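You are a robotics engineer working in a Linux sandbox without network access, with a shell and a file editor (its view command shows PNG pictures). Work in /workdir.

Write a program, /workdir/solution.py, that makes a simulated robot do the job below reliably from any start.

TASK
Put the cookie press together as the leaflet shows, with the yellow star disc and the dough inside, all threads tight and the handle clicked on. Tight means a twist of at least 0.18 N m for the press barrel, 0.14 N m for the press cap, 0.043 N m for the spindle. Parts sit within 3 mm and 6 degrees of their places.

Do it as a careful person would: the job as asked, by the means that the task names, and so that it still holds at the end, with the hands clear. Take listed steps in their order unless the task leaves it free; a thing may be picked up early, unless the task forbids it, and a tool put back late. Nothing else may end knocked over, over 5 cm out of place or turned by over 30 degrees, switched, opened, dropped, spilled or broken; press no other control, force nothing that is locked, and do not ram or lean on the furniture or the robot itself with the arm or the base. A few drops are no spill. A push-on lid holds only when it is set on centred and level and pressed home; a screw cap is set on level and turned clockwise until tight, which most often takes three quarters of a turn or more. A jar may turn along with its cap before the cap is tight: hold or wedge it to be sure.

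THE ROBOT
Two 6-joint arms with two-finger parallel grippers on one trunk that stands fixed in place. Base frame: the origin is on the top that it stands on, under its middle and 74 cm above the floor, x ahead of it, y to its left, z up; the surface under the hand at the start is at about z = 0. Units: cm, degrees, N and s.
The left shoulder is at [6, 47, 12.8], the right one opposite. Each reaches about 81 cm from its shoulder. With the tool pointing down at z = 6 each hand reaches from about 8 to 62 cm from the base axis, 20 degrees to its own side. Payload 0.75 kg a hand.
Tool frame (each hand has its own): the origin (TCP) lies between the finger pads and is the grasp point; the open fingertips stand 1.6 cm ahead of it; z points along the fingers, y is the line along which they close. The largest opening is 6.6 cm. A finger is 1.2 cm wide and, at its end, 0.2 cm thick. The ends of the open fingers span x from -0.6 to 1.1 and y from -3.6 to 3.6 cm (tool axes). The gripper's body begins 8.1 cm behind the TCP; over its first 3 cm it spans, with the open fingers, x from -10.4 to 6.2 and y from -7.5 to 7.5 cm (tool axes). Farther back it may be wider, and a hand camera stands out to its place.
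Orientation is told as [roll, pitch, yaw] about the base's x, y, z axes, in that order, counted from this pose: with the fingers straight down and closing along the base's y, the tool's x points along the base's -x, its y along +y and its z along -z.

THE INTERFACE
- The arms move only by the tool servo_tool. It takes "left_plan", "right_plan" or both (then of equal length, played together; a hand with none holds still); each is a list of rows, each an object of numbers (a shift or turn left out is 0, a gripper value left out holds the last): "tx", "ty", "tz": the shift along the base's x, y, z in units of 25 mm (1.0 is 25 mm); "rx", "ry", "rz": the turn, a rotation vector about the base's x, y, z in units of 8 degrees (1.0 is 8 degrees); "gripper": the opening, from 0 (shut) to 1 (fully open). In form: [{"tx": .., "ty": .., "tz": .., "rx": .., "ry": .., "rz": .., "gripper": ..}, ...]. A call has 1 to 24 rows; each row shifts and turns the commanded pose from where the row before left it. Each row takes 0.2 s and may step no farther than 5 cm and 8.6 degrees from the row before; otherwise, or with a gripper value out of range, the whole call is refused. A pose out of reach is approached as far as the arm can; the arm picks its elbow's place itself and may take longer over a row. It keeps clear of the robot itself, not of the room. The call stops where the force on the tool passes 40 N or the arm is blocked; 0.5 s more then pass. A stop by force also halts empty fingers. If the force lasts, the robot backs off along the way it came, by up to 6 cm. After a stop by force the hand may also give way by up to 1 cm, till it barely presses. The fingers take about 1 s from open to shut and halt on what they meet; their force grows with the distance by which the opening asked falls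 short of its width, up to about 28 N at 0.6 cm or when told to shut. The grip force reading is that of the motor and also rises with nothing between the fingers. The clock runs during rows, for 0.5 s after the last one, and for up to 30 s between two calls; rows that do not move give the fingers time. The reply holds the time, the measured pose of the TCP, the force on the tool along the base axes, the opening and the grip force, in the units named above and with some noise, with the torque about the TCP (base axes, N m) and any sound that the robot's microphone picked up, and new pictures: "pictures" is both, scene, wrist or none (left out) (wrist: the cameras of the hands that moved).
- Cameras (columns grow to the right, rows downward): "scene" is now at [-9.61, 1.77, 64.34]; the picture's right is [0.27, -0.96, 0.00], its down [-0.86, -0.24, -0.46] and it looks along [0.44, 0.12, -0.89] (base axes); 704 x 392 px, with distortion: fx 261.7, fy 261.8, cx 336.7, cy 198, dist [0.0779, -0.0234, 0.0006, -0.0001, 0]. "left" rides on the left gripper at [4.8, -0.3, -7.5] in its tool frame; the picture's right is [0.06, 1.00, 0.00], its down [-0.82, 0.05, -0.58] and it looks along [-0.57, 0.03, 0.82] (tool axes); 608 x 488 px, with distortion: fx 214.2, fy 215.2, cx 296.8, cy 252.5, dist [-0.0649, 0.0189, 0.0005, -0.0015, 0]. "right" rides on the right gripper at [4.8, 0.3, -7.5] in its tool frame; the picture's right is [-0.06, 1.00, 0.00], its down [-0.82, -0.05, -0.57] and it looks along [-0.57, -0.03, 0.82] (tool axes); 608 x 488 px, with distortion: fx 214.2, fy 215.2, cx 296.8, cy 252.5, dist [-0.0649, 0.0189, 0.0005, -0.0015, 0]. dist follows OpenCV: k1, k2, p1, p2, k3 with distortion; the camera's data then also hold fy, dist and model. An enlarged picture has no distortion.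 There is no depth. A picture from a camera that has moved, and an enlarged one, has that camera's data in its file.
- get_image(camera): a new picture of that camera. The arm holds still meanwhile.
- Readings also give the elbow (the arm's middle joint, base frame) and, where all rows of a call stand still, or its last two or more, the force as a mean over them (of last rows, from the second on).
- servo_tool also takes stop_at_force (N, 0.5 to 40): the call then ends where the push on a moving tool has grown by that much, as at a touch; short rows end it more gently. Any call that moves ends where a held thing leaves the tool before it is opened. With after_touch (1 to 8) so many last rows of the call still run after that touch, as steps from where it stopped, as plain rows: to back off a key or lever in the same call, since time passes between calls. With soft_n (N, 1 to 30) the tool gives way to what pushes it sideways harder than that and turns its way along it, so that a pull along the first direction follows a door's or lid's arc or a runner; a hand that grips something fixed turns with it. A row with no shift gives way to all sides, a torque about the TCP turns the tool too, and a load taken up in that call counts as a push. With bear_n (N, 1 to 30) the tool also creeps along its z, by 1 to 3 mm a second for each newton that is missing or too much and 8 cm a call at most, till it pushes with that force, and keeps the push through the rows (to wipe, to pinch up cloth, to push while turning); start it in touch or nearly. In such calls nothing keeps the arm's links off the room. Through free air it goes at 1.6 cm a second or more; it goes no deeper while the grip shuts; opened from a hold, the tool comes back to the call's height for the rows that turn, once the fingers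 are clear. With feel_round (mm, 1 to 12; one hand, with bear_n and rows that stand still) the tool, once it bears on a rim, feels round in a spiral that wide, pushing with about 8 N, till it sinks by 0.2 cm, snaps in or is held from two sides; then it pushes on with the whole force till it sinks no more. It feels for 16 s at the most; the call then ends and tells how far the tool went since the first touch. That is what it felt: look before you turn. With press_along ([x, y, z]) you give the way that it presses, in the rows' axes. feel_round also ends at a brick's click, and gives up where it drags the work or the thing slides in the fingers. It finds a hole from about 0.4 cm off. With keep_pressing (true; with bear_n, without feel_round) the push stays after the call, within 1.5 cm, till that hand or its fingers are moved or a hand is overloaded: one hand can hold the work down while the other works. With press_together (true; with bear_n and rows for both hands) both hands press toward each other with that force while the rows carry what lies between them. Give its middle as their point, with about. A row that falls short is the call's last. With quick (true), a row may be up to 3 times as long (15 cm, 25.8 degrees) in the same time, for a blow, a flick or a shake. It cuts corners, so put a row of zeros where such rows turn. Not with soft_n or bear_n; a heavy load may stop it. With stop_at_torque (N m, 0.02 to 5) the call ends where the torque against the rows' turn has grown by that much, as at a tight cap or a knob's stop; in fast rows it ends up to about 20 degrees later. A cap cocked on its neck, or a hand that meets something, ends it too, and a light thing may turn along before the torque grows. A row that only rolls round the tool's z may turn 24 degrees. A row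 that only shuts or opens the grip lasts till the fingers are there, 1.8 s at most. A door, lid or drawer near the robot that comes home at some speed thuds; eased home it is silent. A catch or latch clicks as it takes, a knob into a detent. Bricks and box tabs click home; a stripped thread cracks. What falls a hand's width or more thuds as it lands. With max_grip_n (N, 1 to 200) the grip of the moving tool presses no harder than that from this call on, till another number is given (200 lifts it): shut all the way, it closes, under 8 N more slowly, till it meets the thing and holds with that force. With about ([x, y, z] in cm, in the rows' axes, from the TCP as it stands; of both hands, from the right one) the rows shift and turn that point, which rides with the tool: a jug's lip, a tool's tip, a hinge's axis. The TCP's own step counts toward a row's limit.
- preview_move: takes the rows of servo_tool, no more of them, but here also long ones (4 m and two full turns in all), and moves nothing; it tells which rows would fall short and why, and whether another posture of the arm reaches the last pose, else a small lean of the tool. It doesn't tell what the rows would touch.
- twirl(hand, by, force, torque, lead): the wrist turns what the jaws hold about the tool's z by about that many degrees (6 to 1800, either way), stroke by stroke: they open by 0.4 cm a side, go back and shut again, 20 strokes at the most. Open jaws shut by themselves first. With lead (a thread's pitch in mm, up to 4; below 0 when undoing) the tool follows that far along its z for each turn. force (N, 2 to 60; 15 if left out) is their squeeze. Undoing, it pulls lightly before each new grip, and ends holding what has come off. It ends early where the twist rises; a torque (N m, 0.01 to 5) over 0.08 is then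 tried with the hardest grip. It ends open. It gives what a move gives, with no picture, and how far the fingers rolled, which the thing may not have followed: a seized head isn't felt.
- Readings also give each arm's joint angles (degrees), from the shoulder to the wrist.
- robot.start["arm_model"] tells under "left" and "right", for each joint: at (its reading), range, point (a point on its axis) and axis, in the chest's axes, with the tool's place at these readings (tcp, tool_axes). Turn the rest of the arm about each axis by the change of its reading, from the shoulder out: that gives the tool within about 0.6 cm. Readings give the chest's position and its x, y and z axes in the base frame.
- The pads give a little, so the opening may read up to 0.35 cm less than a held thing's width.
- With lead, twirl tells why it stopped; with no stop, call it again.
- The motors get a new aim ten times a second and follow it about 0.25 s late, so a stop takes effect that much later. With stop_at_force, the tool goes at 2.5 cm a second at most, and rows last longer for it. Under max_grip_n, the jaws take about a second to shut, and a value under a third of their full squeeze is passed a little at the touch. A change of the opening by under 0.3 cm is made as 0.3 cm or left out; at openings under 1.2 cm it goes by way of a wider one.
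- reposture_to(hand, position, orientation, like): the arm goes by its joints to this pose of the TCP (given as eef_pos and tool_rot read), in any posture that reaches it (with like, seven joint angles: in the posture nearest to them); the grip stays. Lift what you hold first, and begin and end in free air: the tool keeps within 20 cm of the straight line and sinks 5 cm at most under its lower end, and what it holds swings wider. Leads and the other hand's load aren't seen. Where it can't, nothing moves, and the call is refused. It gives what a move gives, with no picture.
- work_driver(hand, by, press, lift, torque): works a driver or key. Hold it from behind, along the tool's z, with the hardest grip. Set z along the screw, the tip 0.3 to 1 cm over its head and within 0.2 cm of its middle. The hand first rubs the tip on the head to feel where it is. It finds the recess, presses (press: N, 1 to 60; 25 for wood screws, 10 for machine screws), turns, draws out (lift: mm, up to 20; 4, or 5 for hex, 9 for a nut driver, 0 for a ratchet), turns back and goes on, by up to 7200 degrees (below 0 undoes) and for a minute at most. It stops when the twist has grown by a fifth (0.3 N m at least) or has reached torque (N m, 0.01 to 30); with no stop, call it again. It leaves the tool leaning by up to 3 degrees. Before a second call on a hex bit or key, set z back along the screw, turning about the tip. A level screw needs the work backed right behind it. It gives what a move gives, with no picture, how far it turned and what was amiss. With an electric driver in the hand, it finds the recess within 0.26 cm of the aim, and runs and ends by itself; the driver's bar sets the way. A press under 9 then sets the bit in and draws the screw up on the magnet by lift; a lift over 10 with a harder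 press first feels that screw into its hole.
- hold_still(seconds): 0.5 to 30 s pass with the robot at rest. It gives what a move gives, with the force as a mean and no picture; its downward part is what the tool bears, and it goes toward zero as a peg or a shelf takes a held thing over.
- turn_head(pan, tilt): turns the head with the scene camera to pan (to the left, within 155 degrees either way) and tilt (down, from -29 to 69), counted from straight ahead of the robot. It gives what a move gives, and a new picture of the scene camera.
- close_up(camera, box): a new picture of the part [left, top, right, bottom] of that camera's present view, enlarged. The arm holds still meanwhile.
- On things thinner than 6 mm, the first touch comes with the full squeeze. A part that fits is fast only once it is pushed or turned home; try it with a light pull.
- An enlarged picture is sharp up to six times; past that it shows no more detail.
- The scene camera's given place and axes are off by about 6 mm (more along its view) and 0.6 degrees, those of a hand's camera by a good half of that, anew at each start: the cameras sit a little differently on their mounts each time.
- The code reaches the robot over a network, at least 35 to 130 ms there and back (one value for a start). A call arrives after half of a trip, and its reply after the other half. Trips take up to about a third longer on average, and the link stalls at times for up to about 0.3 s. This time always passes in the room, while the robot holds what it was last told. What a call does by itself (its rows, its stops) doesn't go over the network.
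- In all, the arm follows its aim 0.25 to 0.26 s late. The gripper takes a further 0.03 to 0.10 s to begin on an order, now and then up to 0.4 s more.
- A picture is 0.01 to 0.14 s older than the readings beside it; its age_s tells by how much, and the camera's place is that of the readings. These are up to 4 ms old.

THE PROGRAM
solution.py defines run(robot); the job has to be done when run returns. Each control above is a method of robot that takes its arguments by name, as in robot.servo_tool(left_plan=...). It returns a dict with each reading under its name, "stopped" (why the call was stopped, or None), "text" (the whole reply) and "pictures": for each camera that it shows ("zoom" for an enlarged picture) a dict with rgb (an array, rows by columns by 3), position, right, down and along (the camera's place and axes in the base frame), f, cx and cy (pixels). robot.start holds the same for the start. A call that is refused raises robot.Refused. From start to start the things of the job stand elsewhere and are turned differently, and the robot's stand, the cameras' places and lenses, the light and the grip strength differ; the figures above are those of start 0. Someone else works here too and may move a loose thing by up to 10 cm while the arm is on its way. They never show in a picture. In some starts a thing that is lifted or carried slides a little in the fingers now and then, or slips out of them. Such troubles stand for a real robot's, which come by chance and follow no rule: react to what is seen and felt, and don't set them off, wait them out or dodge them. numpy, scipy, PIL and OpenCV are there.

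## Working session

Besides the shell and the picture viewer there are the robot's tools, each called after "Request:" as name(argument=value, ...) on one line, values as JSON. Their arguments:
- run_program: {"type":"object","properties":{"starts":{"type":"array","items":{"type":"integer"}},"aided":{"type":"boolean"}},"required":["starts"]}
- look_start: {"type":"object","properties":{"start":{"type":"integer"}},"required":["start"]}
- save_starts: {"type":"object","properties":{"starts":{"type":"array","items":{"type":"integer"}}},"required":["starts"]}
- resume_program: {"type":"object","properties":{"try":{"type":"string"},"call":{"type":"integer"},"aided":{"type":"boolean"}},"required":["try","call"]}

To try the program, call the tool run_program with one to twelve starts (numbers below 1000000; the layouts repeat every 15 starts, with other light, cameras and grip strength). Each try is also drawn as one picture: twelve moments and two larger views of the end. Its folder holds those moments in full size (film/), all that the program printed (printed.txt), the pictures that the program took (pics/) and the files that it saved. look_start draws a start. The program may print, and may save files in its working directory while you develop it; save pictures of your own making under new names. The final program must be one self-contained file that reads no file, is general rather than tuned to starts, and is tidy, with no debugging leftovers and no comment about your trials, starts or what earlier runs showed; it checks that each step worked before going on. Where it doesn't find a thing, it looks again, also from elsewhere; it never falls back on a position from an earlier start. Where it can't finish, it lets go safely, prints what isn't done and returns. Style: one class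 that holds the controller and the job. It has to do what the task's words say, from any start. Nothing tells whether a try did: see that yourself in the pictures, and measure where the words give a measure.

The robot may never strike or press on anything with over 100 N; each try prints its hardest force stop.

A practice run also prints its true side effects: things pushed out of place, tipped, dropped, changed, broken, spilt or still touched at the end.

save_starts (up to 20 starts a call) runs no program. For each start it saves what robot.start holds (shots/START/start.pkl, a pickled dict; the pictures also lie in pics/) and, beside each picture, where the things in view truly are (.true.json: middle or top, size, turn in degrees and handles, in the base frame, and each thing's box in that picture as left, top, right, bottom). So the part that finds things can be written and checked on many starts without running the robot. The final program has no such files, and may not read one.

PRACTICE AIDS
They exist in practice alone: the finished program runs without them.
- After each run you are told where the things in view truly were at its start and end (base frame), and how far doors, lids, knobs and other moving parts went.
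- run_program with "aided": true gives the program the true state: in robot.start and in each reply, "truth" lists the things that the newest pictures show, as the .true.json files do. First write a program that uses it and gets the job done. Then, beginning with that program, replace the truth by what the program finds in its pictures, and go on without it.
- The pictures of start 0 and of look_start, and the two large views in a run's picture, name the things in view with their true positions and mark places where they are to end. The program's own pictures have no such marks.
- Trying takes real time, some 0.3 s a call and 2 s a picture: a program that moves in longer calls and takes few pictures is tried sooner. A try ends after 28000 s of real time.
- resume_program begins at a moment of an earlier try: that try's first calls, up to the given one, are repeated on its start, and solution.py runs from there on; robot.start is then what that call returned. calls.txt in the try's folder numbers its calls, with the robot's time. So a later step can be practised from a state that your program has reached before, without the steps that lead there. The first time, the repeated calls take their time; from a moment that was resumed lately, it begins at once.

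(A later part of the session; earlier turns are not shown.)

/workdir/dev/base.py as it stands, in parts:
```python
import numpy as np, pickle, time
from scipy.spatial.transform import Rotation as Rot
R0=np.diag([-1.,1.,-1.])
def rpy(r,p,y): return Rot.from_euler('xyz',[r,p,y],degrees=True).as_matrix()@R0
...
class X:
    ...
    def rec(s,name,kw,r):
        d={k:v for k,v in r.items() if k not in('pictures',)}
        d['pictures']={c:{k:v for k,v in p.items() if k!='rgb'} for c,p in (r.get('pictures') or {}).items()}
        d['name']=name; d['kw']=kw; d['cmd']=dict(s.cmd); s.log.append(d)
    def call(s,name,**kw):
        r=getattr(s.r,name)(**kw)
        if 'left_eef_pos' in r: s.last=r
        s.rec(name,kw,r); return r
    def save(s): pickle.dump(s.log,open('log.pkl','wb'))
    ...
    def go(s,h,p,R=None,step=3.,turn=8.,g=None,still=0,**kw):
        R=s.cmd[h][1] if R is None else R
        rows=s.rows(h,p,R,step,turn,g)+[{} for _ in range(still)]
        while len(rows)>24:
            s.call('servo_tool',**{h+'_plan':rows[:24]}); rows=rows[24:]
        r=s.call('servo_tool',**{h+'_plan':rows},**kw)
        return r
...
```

```bash
cd /workdir; ls runs/003_start0 runs/003_start0/pics | head -20; head -44 runs/003_start0/printed.txt | cut -c1-170 | awk 'NR%2==1'; sed -n 45,70p runs/003_start0/printed.txt | cut -c1-200| head -22
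cat > dev/mont.py <<'EOF'
import sys,numpy as np,cv2
def mont(files,out,cols=3,scale=1.0,label=True):
    ims=[]
    for f in files:
        im=cv2.imread(f) if isinstance(f,str) else f
        im=cv2.resize(im,None,fx=scale,fy=scale,interpolation=cv2.INTER_AREA if scale<1 else cv2.INTER_CUBIC)
        if label and isinstance(f,str): cv2.putText(im,f.split('/')[-1][:-4],(4,14),0,0.5,(0,255,255),1)
        ims.append(im)
    H=max(i.shape[0] for i in ims); W=max(i.shape[1] for i in ims)
    rows=(len(ims)+cols-1)//cols
    M=np.zeros((rows*H,cols*W,3),np.uint8)
    for k,i in enumerate(ims): M[k//cols*H:k//cols*H+i.shape[0],k%cols*W:k%cols*W+i.shape[1]]=i
    cv2.imwrite(out,M)
if __name__=='__main__':
    mont(sys.argv[3:],'/workdir/pics/m.png',int(sys.argv[1]),float(sys.argv[2]))
EOF
python3 dev/mont.py 3 0.8 runs/003_start0/pics/{002,006,013,017,019,025}_*.png
```

```text
runs/003_start0:
calls.txt
film
film.png
log.pkl
pics
printed.txt
solution.py

runs/003_start0/pics:
000_left.json
000_left.png
000_right.json
000_right.png
000_scene.json
000_scene.png
001_left.json
001_left.png
002_left.json
002_left.png
 left t3.2 p [24.95 30.3  22.31] dp [-0.05  0.3   0.31] dr [-0.4  0.6  0.4] F [1.7, -1.2, 5.4] T [0.27, 0.06, 0.03] w 6.6 0.1 
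 left t5.0 p [19.9  20.38 16.09] dp [-0.1   0.38  0.09] dr [-0.1  0.7 -0. ] F [-2.7, 5.2, 0.2] T [0.24, 0.12, -0.02] w 6.6 0.0 
 left t6.9 p [19.89 20.27 16.08] dp [-0.11  0.27  0.08] dr [ 0.07  0.07 -0.1 ] F [-1.8, 4.4, -1.4] T [-0.2, -0.17, -0.03] w 6.6 0.0 
 left t8.9 p [14.83 15.31 15.78] dp [-0.17  0.31 -0.22] dr [ 0.9 -0.5  0.1] F [-1.8, 6.8, -2.6] T [-0.14, -0.02, 0.01] w 6.6 0.1 
 left t13.1 p [14.81 15.38 15.77] dp [-0.19  0.38 -0.23] dr [0.63 0.92 0.4 ] F [-2.5, 6.7, -3.8] T [-0.22, -0.01, 0.01] w 6.6 0.0 
 left t15.1 p [19.7   8.31 13.95] dp [-0.3   0.31 -0.05] dr [ 0.1  0.5 -0.4] F [-3.9, 10.9, -3.3] T [-0.23, -0.12, -0.02] w 6.6 0.0 
 left t16.5 p [19.85  8.12 20.88] dp [-0.15  0.12 -1.12] dr [ 1.4   1.   -0.39] F [-0.5, 0.1, -5.9] T [-0.26, -0.08, -0.02] w 6.6 0.1 
 left t17.9 p [19.86  8.12 14.46] dp [-0.14  0.12  0.46] dr [-0.4  0.3 -0.3] F [0.8, -2.4, 5.0] T [0.25, 0.05, -0.01] w 6.6 0.1 
 left t19.5 p [19.97  8.23 14.14] dp [-0.03  0.23  0.14] dr [-0.09 -0.05  0.1 ] F [-0.5, 3.8, 1.3] T [-0.06, 0.07, -0.01] w 6.6 0.1 
 left t21.9 p [19.8   8.26 13.91] dp [-0.2   0.26 -0.09] dr [0.35 0.61 0.1 ] F [-1.9, 3.6, 1.2] T [0.25, 0.07, 0.05] w 6.6 0.1 
 left t24.0 p [19.82  8.35 13.92] dp [-0.18  0.35 -0.08] dr [1.02 1.1  0.49] F [-2.6, 8.9, -1.0] T [-0.07, 0.04, 0.01] w 6.6 0.2 
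 left t27.0 p [19.96  8.21 13.67] dp [-0.04  0.21 -0.33] dr [ 0.4  0.6 -0.2] F [0.8, -2.9, -0.9] T [-0.19, -0.08, -0.06] w 6.6 0.1 
 left t30.2 p [19.96  8.33 13.59] dp [-0.04  0.33 -0.41] dr [ 1.  -0.2 -0.2] F [1.5, -5.6, 1.2] T [0.27, -0.02, -0.06] w 6.6 0.1 
 left t32.4 p [19.88  8.36 13.87] dp [-0.12  0.36 -0.13] dr [ 1.51 -0.23 -0.49] F [-3.4, 10.4, -3.4] T [-0.11, -0.19, -0.04] w 6.6 0.1 
 left t36.2 p [19.84  8.13 13.56] dp [-0.16  0.13 -0.44] dr [0.53 0.3  0.3 ] F [1.2, -4.6, 0.8] T [0.24, 0.05, 0.0] w 6.6 0.0 
 left t37.6 p [17.93  0.36 15.68] dp [-0.07  0.36 -0.32] dr [0.2 0.2 0.2] F [-2.9, 15.2, -3.8] T [-0.21, -0.08, 0.02] w 6.6 0.0 
 left t40.8 p [17.78 14.22 11.76] dp [-0.22  0.22 -0.24] dr [ 0.9 -0.3 -0.3] F [4.7, -9.5, 0.5] T [0.24, 0.06, -0.15] w 6.6 0.2 
 left t43.9 p [17.88 20.48 13.87] dp [-0.12  0.48 -0.13] dr [0.2 1.  0.4] F [-1.3, 3.7, -5.4] T [-0.26, -0.01, 0.09] w 6.6 0.1 
 left t45.7 p [ 5.05 23.99 14.13] dp [ 0.05 -0.01  0.13] dr [-0.1  0.4 -0. ] F [0.4, -9.5, 0.4] T [-0.27, 0.1, 0.01] w 6.6 0.1 
 left t47.7 p [ 7.84 28.02 16.29] dp [-0.16  0.02  0.29] dr [-0.05  0.56  0.2 ] F [0.5, -8.1, 2.4] T [-0.23, 0.06, 0.05] w 6.6 0.0 
 left t50.1 p [29.6  20.34 16.05] dp [-0.4   0.34  0.05] dr [-0.1   0.89 -0.2 ] F [-6.1, 7.0, -3.5] T [-0.24, -0.13, 0.02] w 6.6 0.0 
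 left t52.5 p [30.   40.03 24.59] dp [ 0.    0.03 -0.41] dr [-0.3   1.81 -0.01] F [0.7, -1.3, -6.5] T [-0.16, -0.2, 0.02] w 6.6 0.0 
time_s: 52.5
left_eef_pos: [30.0, 40.03, 24.59]
left_tool_rot: [-1.6, -0.9, -110.0]
left_contact_force: [0.7, -1.3, -6.5]
left_wrist_torque: [-0.16, -0.2, 0.02]
left_gripper_width: 6.6
left_grip_force: 0.0
left_joint angles: [15.6, -19.5, 0.0, 106.6, 0.8, 94.5, -94.4]
left_elbow: [1.8, 48.21, 43.1]
right_eef_pos: [39.49, -46.91, 20.3]
right_tool_rot: [0.1, 0.8, 0.0]
right_contact_force: [-0.2, 0.3, 1.3]
right_wrist_torque: [-0.1, 0.17, -0.03]
right_gripper_width: 6.6
right_grip_force: 0.2
right_joint angles: [0.1, -3.8, 0.0, 99.3, 0.1, 85.4, 0.1]
right_elbow: [9.89, -47.01, 43.08]
left joints allow a turn about the tool's z of: [80.0, -270.0]
chest position: [-0.02, 0.02, 12.81]
chest axes: [[1.0, 0.0, 0.0], [0.0, 1.0, 0.0], [0.0, 0.0, 1.0]]
head pan, tilt: [15.5, 62.6]
 right t54.9 p [ 25.14 -39.92  24.09] dp [0.14 0.08 0.09] dr [ 0.58  0.01 -0.5 ] F [6.8, 1.9, 3.7] T [0.2, -0.26, -0.04] w 6.6 0.0 [ WARN:0@0.132] global loadsave.cpp:275 findDecoder imread_('runs/003_start0/pics/019_*.png'): can't open/read file: check file path/integrity
Traceback (most recent call last):
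  File "/workdir/dev/mont.py", line 15, in <module>
    mont(sys.argv[3:],'/workdir/pics/m.png',int(sys.argv[1]),float(sys.argv[2]))
    ~~~~^^^^^^^^^^^^^^^^^^^^^^^^^^^^^^^^^^^^^^^^^^^^^^^^^^^^^^^^^^^^^^^^^^^^^^^^
  File "/workdir/dev/mont.py", line 6, in mont
    im=cv2.resize(im,None,fx=scale,fy=scale,interpolation=cv2.INTER_AREA if scale<1 else cv2.INTER_CUBIC)
cv2.error: OpenCV(4.12.0) /io/opencv/modules/imgproc/src/resize.cpp:4208: error: (-215:Assertion failed) !ssize.empty() in function 'resize'
```

View /workdir/pics/m.png

```text
The path /workdir/pics/m.png does not exist. Please provide a valid path.
```

```bash
cd /workdir; ls runs/003_start0/pics/*.png | xargs -n1 basename | tr '\n' ' '; python3 dev/mont.py 3 0.8 runs/003_start0/pics/{002,006,013,017,018,025}_*.png
```

```text
000_left.png 000_right.png 000_scene.png 001_left.png 002_left.png 003_left.png 005_left.png 006_left.png 008_left.png 009_left.png 010_left.png 011_left.png 013_left.png 014_left.png 015_left.png 017_left.png 018_left.png 020_left.png 021_left.png 023_left.png 024_left.png 026_left.png 027_left.png 028_left.png 030_left.png 031_right.png 032_right.png 034_right.png 035_right.png 036_right.png 038_right.png 039_right.png 040_right.png 042_right.png 043_right.png 045_right.png 046_right.png 047_right.png 049_right.png 050_scene.png [ WARN:0@0.066] global loadsave.cpp:275 findDecoder imread_('runs/003_start0/pics/025_*.png'): can't open/read file: check file path/integrity
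Traceback (most recent call last):
  File "/workdir/dev/mont.py", line 15, in <module>
    mont(sys.argv[3:],'/workdir/pics/m.png',int(sys.argv[1]),float(sys.argv[2]))
    ~~~~^^^^^^^^^^^^^^^^^^^^^^^^^^^^^^^^^^^^^^^^^^^^^^^^^^^^^^^^^^^^^^^^^^^^^^^^
  File "/workdir/dev/mont.py", line 6, in mont
    im=cv2.resize(im,None,fx=scale,fy=scale,interpolation=cv2.INTER_AREA if scale<1 else cv2.INTER_CUBIC)
cv2.error: OpenCV(4.12.0) /io/opencv/modules/imgproc/src/resize.cpp:4208: error: (-215:Assertion failed) !ssize.empty() in function 'resize'
```

View /workdir/pics/m.png

```text
The path /workdir/pics/m.png does not exist. Please provide a valid path.
```

```bash
cd /workdir; python3 dev/mont.py 3 0.8 runs/003_start0/pics/{002,008,017,023,026,036}_*.png
```

```text
(no output)
```

View /workdir/pics/m.png

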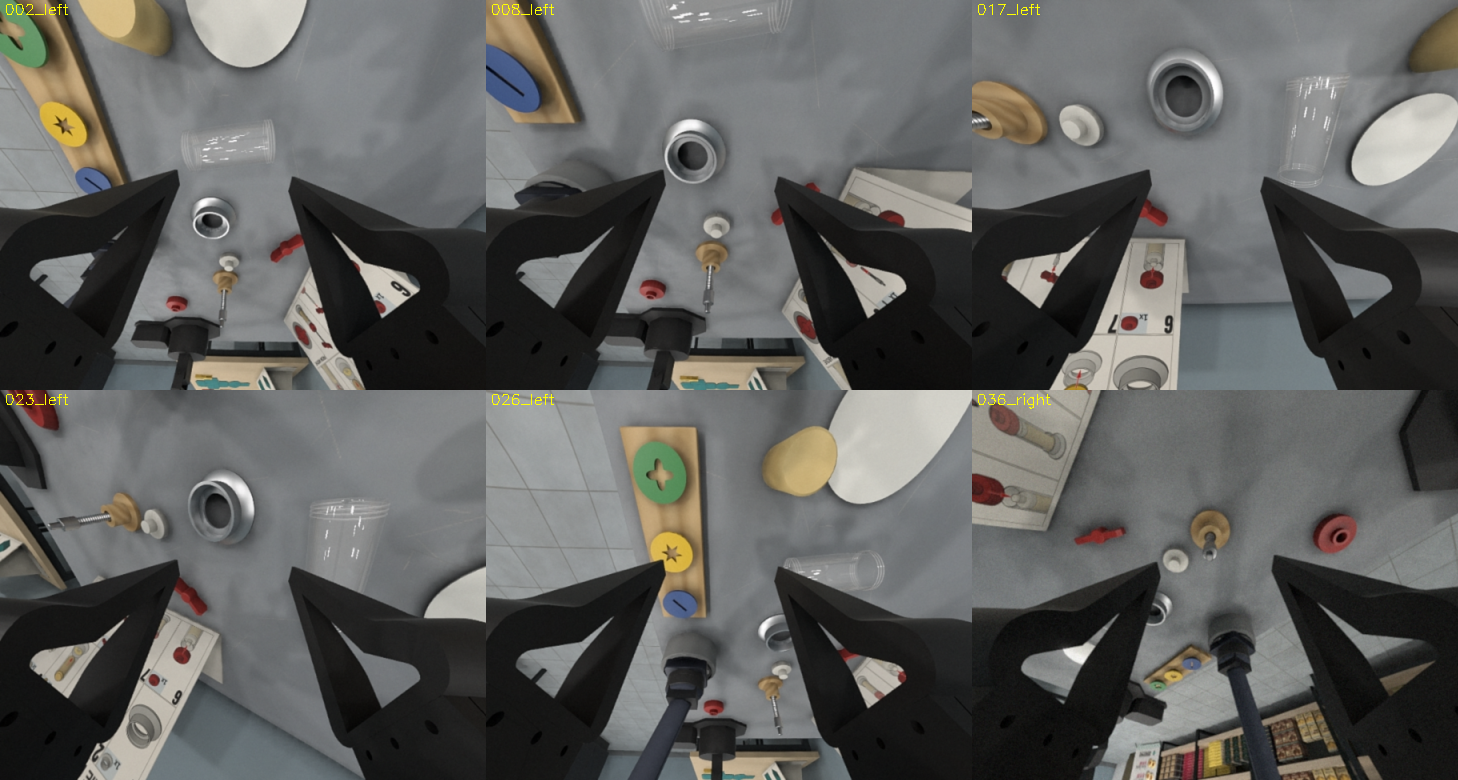

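```bash
cd /workdir; cat > dev/cam.py <<'EOF'
import numpy as np, pickle, glob, json, cv2
from scipy.spatial.transform import Rotation as Rot
from scipy.optimize import least_squares
from base import *
def camR(p): 
    M=np.array([p['right'],p['down'],p['along']],float).T
    u,_,vt=np.linalg.svd(M); return u@vt
def proj(p,P,C=None,R=None):
    C=np.array(p['position']) if C is None else C; R=camR(p) if R is None else R
    q=(P-C)@R; x=q[...,0]/q[...,2]; y=q[...,1]/q[...,2]
    if 'dist' in p:
        k1,k2,p1,p2,k3=p['dist']; r2=x*x+y*y; d=1+k1*r2+k2*r2**2+k3*r2**3
        x,y=x*d+2*p1*x*y+p2*(r2+2*x*x), y*d+p1*(r2+2*y*y)+2*p2*x*y
    return np.stack([p['f']*x+p['cx'],p.get('fy',p['f'])*y+p['cy']],-1)
def circ(r,z,n=72):
    a=np.linspace(0,2*np.pi,n,endpoint=False); return np.stack([r*np.cos(a),r*np.sin(a),z+0*a],1)
EOF
cd dev; python3 -c "
from cam import *
L=pickle.load(open('../runs/003_start0/log.pkl','rb'))
print(L[2]['truth'] if not isinstance(L[2]['truth'],dict) else {k:(v[:3] if isinstance(v,list) else v) for k,v in L[2]['truth'].items()})
print(L[2]['pictures'])
" | cut -c1-2500
```

```text
[{'name': 'press foot ring', 'centre': [16.3, 6.3, 1.4], 'size': [8.0, 8.0, 2.7], 'yaw': -105.0, 'tilt': 0, 'foot_top_z': [0.0, 2.7]}, {'name': 'star disc', 'centre': [-0.5, 21.3, 2.4], 'size': [4.9, 4.9, 0.4], 'yaw': -69.0, 'tilt': 0, 'foot_top_z': [2.2, 2.6]}, {'name': 'dough log', 'centre': [11.2, 30.2, 3.6], 'size': [4.0, 4.0, 7.2], 'yaw': -85.0, 'tilt': 0, 'foot_top_z': [0.0, 7.2]}, {'name': 'piston', 'centre': [19.3, -5.3, 1.4], 'size': [4.2, 4.2, 2.7], 'yaw': -88.0, 'tilt': 0, 'foot_top_z': [0.0, 2.7]}, {'name': 'press barrel', 'centre': [19.2, 19.3, 2.5], 'size': [5.0, 5.0, 10.5], 'yaw': -171.0, 'tilt': 90, 'foot_top_z': [0.0, 5.0]}, {'name': 'press cap', 'centre':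 [4.5, -26.0, 1.3], 'size': [5.9, 5.9, 2.6], 'yaw': -122.0, 'tilt': 0, 'foot_top_z': [0.0, 2.6]}, {'name': 'spindle', 'centre': [18.4, -12.6, 5.8], 'size': [1.6, 1.6, 10.0], 'yaw': -94.0, 'tilt': 0, 'foot_top_z': [0.8, 10.8]}, {'name': 'press handle', 'centre': [30.5, -0.5, 1.2], 'size': [8.0, 2.2, 2.3], 'yaw': -127.0, 'tilt': 0, 'foot_top_z': [0.0, 2.3]}, {'name': 'dough saucer', 'centre': [20.5, 33.0, 0.4], 'size': [11.2, 11.2, 0.7], 'yaw': -90.0, 'tilt': 0, 'foot_top_z': [0.0, 0.7]}, {'name': 'ribbon disc', 'centre': [-0.3, 13.5, 2.4], 'size': [4.9, 4.9, 0.4], 'yaw': -49.0, 'tilt': 0, 'foot_top_z': [2.2, 2.6]}, {'name': 'disc board', 'centre': [-0.5, 21.3, 1.1], 'size': [23.0, 7.0, 2.2], 'yaw': -89.0, 'tilt': 0, 'foot_top_z': [0.0, 2.2]}, {'name': 'flower disc', 'centre': [-0.6, 29.1, 2.4], 'size': [4.9, 4.9, 0.4], 'yaw': -89.0, 'tilt': 0, 'foot_top_z': [2.2, 2.6]}, {'name': 'leaflet', 'centre': [47.1, -15.8, 13.3], 'size': [42.0, 19.3, 26.5], 'yaw': -90.0, 'tilt': 0, 'foot_top_z': [0.0, 26.5]}, {'name': 'spindle block', 'centre': [18.4, -12.6, 1.8], 'size': [6.0, 6.0, 3.6], 'yaw': -94.0, 'tilt': 0, 'foot_top_z': [0.0, 3.6]}]
{'left': {'position': array([19.76, 25.2 , 23.47]), 'right': array([ 1.  ,  0.06, -0.01]), 'down': array([ 0.06, -0.82,  0.58]), 'along': array([ 0.02, -0.57, -0.82]), 'f': 214.2, 'cx': 296.8, 'cy': 252.5, 'fy': 215.2, 'dist': array([-0.06,  0.02,  0.  , -0.  ,  0.  ]), 'model': 'radial', 'age_s': 0.066}}
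```

```bash
cd /workdir; ls runs/003_start0/pics | tr '\n' ' ' | cut -c1-600; cat runs/003_start0/pics/002_left.json
```

```text
000_left.json 000_left.png 000_right.json 000_right.png 000_scene.json 000_scene.png 001_left.json 001_left.png 002_left.json 002_left.png 003_left.json 003_left.png 005_left.json 005_left.png 006_left.json 006_left.png 008_left.json 008_left.png 009_left.json 009_left.png 010_left.json 010_left.png 011_left.json 011_left.png 013_left.json 013_left.png 014_left.json 014_left.png 015_left.json 015_left.png 017_left.json 017_left.png 018_left.json 018_left.png 020_left.json 020_left.png 021_left.json 021_left.png 023_left.json 023_left.png 024_left.json 024_left.png 026_left.json 026_left.png 02
{"position": [19.76, 25.2, 23.47], "right": [0.9981, 0.0609, -0.0129], "down": [0.0572, -0.8158, 0.5754], "along": [0.0244, -0.575, -0.8177], "f": 214.2, "cx": 296.8, "cy": 252.5, "fy": 215.2, "dist": [-0.0649, 0.0189, 0.0005, -0.0015, 0], "model": "radial", "age_s": 0.066}
```

```bash
cd /workdir; python3 - <<'EOF'
s=open('dev/base.py').read()
s=s.replace("import numpy as np, pickle, time","import numpy as np, pickle, time, cv2")
s=s.replace("""        d['name']=name;""","""        for c,p in (r.get('pictures') or {}).items(): d['pictures'][c]['png']=cv2.imencode('.png',np.ascontiguousarray(p['rgb'][:,:,::-1]))[1].tobytes()
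        d['name']=name;""")
s+='''
    def zoom(s,cam,P,size):
        p=s.call('get_image',camera=cam)['pictures'][cam] if cam not in s.last.get('pictures',{}) else s.last['pictures'][cam]
        s.lastpic=p
        return s.zoom2(cam,p,P,size)
    def zoom2(s,cam,p,P,size):
        q=(np.array(P)-p['position'])@np.array([p['right'],p['down'],p['along']]).T
        x,y=q[:2]/q[2]; r2=x*x+y*y; d=1+p['dist'][0]*r2+p['dist'][1]*r2*r2
        u,v=p['f']*x*d+p['cx'],p['f']*y*d+p['cy']; h=size/2*p['f']/q[2]
        H,W=p['rgb'].shape[:2]
        box=[max(0,u-h),max(0,v-h),min(W,u+h),min(H,v+h)]
        try: return s.call('close_up',camera=cam,box=[int(b) for b in box])
        except Exception as e: print('zoom',box,e)
'''
open('dev/base.py','w').write(s)
EOF
cat dev/base.py > solution.py; cat >> solution.py <<'EOF'
def run(robot):
    x=X(robot)
    T={t['name']:t['centre'] for t in robot.start['truth']}
    def look(h,p,o,names):
        r=x.go(h,p,rpy(*o),pictures='wrist',still=2); pic=r['pictures'][h]
        for n,sz in names: x.zoom2(h,pic,T[n],sz)
    x.go('left',(25,30,22),rpy(0,0,-90))
    look('left',(19,20,12),(0,0,-90),[('press barrel',15),('press foot ring',12)])
    look('left',(17,4,7),(0,0,-90),[('press foot ring',12),('piston',8),('spindle',15)])
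    look('left',(17,10,9),(0,0,-90),[('press foot ring',12)])
    x.go('left',(24,10,10))
    look('left',(25,10,3),(0,0,-120),[('press foot ring',12),('piston',8),('spindle',15)])
    look('left',(28,8,3),(0,0,-80),[('press handle',11)])
    x.go('left',(24,10,15),rpy(0,0,-90))
    x.go('left',(10,20,15),rpy(0,0,-170))
    look('left',(8,21,5),(0,0,-170),[('star disc',9)])
    x.go('left',(10,20,15))
    x.go('left',(30,20,15))
    look('left',(32,21,3),(0,0,-170),[('press barrel',12),('dough log',12)])
    x.go('left',(30,21,15))
    # the right hand, seen from the left one
    x.go('right',(25,-40,24),rpy(0,0,60))
    x.go('right',(14,-28,14),rpy(0,0,90))
    look('right',(18,-22,7),(0,0,90),[('spindle',14),('piston',8)])
    x.go('right',(14,-28,14))
    look('right',(14,-29,3),(0,0,160),[('press cap',10)])
    look('right',(5,-25,9),(0,0,90),[('press cap',10)])
    x.go('right',(18,-15,16))
    look('right',(18,-12,15),(0,0,90),[('spindle',9)])
    x.go('right',(22,-8,18),rpy(0,0,0))
    x.go('left',(22,18,18),rpy(0,0,-90))
    x.go('left',(22,16,26),rpy(-45,0,0)@R0@rpy(0,0,-90),pictures='wrist',still=2)
    x.call('turn_head',pan=0,tilt=45)
    x.go('right',(22,-8,18),rpy(0,0,90),pictures='scene')
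    x.call('get_image',camera='left')
    x.save()
EOF
```

```text
(no output)
```

Request:
run_program(starts=[0], aided=true)

```text
start 0: the program ran to its end; ended at 57 s after 46 calls; force stops 0; side effects: none; picture: runs/004_start0/film.png
truly, at the start (base frame, cm): press foot ring middle [16.3, 6.3, 1.4], turned -105.0 degrees; star disc middle [-0.5, 21.3, 2.4], turned -69.0 degrees; dough log middle [11.2, 30.2, 3.6], turned -85.0 degrees; piston middle [19.3, -5.3, 1.4], turned -88.0 degrees; press barrel middle [19.2, 19.3, 2.5], turned -171.0 degrees; press cap middle [4.5, -26.0, 1.3], turned -122.0 degrees; spindle middle [18.4, -12.6, 5.8], turned -94.0 degrees; press handle middle [30.5, -0.5, 1.2], turned -127.0 degrees; dough saucer middle [20.5, 33.0, 0.4], turned -90.0 degrees; leaflet middle [47.1, -15.8, 13.3], turned -90.0 degrees; flower disc middle [-0.6, 29.1, 2.4], turned -89.0 degrees; spindle block middle [18.4, -12.6, 1.8], turned -94.0 degrees
truly, at the end (base frame, cm): press foot ring middle [16.3, 6.3, 1.4], turned -105.0 degrees; star disc middle [-0.5, 21.3, 2.4], turned -69.0 degrees; dough log middle [11.2, 30.2, 3.6], turned -85.0 degrees; piston middle [19.3, -5.3, 1.4], turned -88.0 degrees; press barrel middle [19.2, 19.3, 2.5], turned -171.0 degrees; press cap middle [4.5, -26.0, 1.3], turned -122.0 degrees; spindle middle [18.4, -12.6, 5.8], turned -94.0 degrees; press handle middle [30.5, -0.5, 1.2], turned -127.0 degrees; spindle block middle [18.4, -12.6, 1.8], turned -94.0 degrees; leaflet middle [47.1, -15.8, 13.3], turned -90.0 degrees; dough saucer middle [20.5, 33.0, 0.4], turned -90.0 degrees; ribbon disc middle [-0.3, 13.5, 2.4], turned -49.0 degrees; disc board middle [-0.5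, 21.3, 1.1], turned -89.0 degrees; flower disc middle [-0.6, 29.1, 2.4], turned -89.0 degrees
```

```bash
cd /workdir/dev; cat >> cam.py <<'EOF'
def load(run):
    d=glob.glob(f'/workdir/runs/{run}_*')[0]
    L=pickle.load(open(d+'/log.pkl','rb'))
    for e in L:
        for c,p in e['pictures'].items():
            if 'png' in p: p['bgr']=cv2.imdecode(np.frombuffer(p['png'],np.uint8),1); p['rgb']=p['bgr'][:,:,::-1]
    return L
EOF
python3 -c "
from cam import *
from mont import mont
L=load('004')
Z=[(i,e['pictures']['zoom']) for i,e in enumerate(L) if 'zoom' in e['pictures']]
for i,z in Z: print(i,z['bgr'].shape,z['f'],z['position'],z['age_s'])
def g(z,i):
    im=z['bgr'].astype(float); im=np.clip(im*150/np.median(im),0,255).astype(np.uint8); cv2.putText(im,str(i),(5,20),0,.7,(0,255,255),2); return im
mont([g(z,i) for i,z in Z[:6]],'../pics/m0.png',3,0.9)
mont([g(z,i) for i,z in Z[6:12]],'../pics/m1.png',3,0.9)
mont([g(z,i) for i,z in Z[12:]],'../pics/m2.png',3,0.9)
"
```

```text
3 (486, 608, 3) 538.3 [18.8  25.03 19.61] 0.064
4 (486, 608, 3) 1030.9 [18.8  25.03 19.61] 0.075
6 (486, 608, 3) 472.2 [16.83  9.24 14.24] 0.086
7 (486, 608, 3) 1127.7 [16.83  9.24 14.24] 0.086
8 (486, 608, 3) 590.7 [16.83  9.24 14.24] 0.077
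10 (486, 608, 3) 663.6 [16.68 14.77 15.75] 0.095
13 (486, 608, 3) 570.6 [27.14 14.39 10.72] 0.07
14 (486, 608, 3) 1127.7 [27.14 14.39 10.72] 0.071
15 (486, 608, 3) 773.3 [27.14 14.39 10.72] 0.081
17 (486, 608, 3) 664.4 [26.67 13.12 10.28] 0.092
21 (486, 608, 3) 849.4 [12.81 22.23 12.81] 0.073
25 (486, 608, 3) 649.7 [36.66 21.9  10.7 ] 0.073
26 (486, 608, 3) 729.8 [36.66 21.9  10.7 ] 0.073
31 (486, 608, 3) 511.0 [ 17.47 -27.19  14.42] 0.069
32 (486, 608, 3) 1361.0 [ 17.47 -27.19  14.42] 0.093
35 (486, 608, 3) 769.0 [ 18.47 -31.01  10.81] 0.084
37 (486, 608, 3) 695.0 [  4.76 -30.25  16.34] 0.075
40 (486, 608, 3) 851.3 [ 17.76 -17.13  22.39] 0.061
```

View /workdir/pics/m0.png

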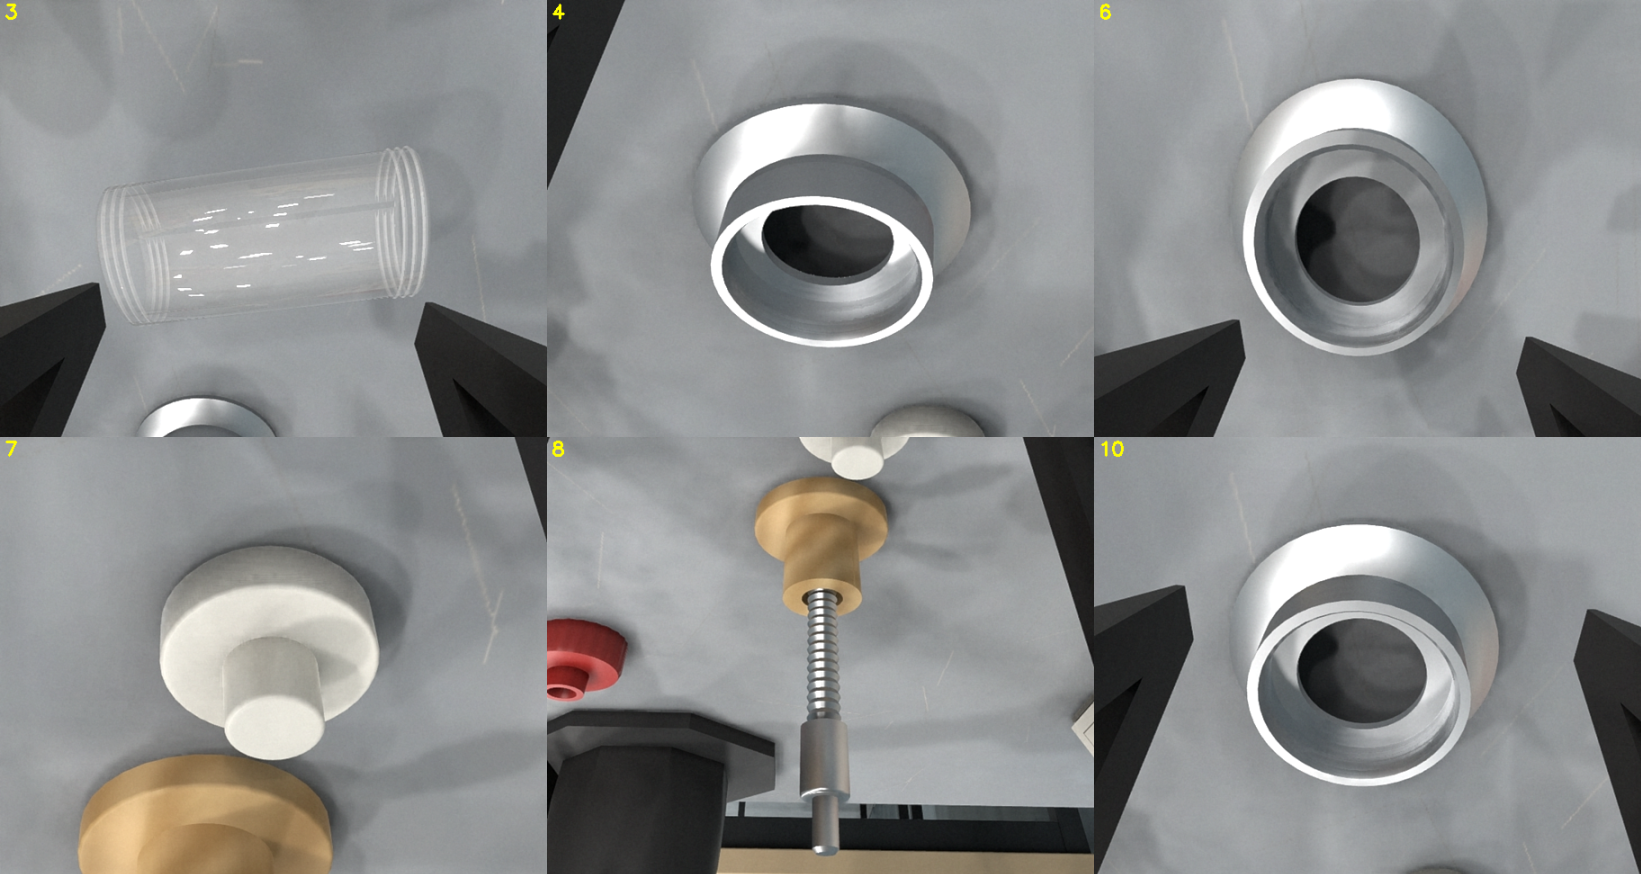

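View /workdir/pics/m1.png

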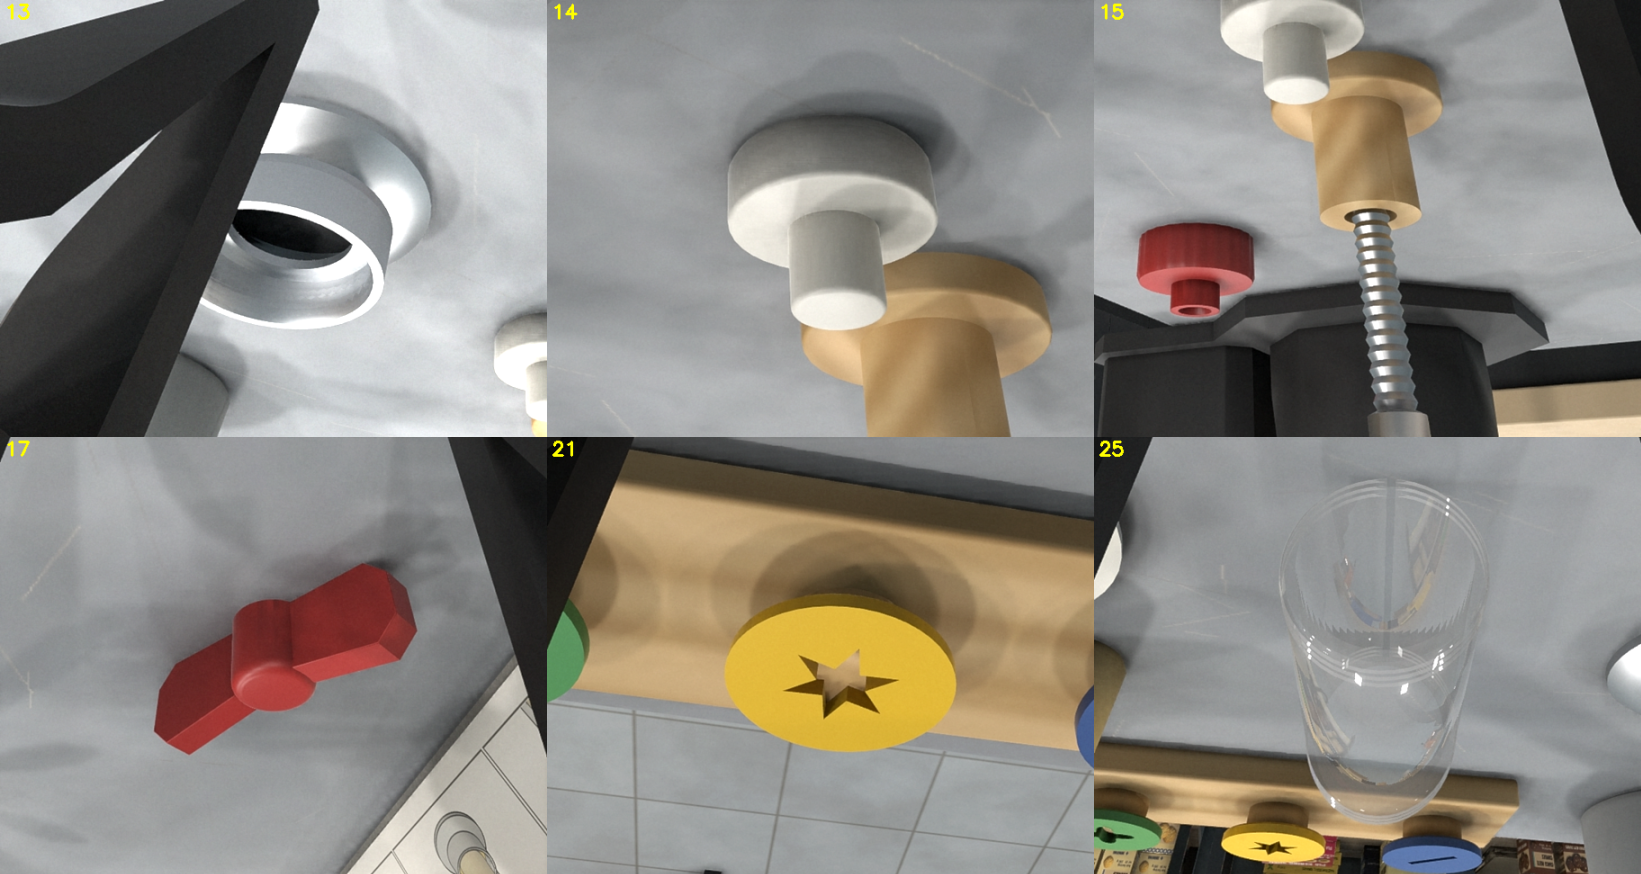

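View /workdir/pics/m2.png

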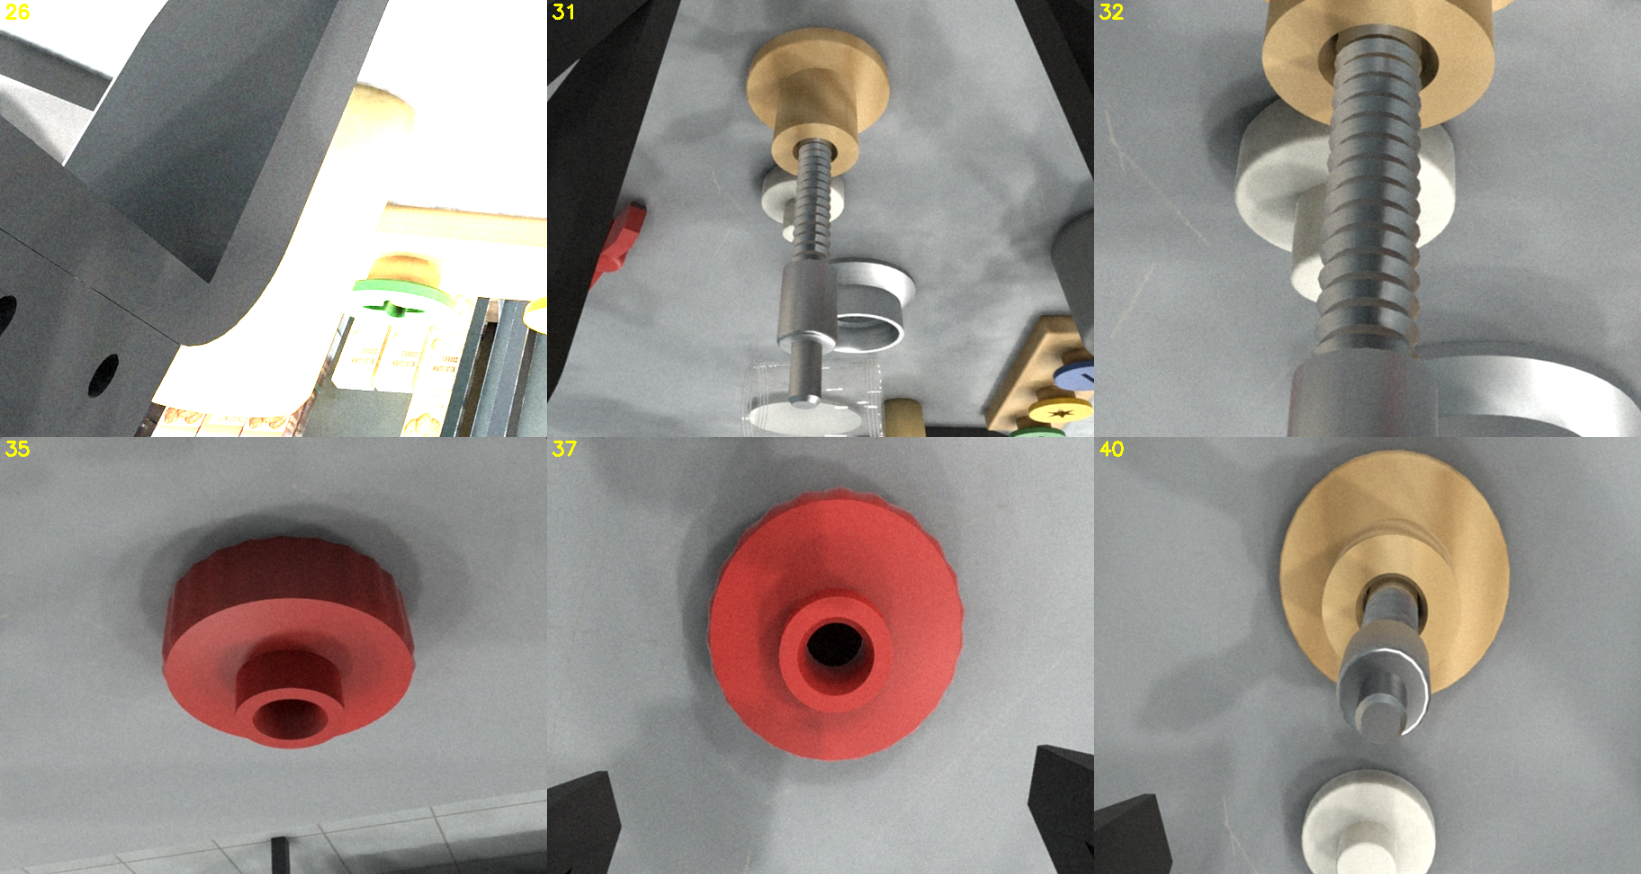

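```bash
cd /workdir/dev; python3 -c "
from cam import *
from mont import mont
L=load('004')
ims=[p['bgr'] for e in L[-5:] for c,p in e['pictures'].items()]
ims=[np.clip((i/255.)**0.6*255,0,255).astype(np.uint8) for i in ims]
mont(ims,'../pics/m0.png',2,1.1)
"
```

```text
(no output)
```

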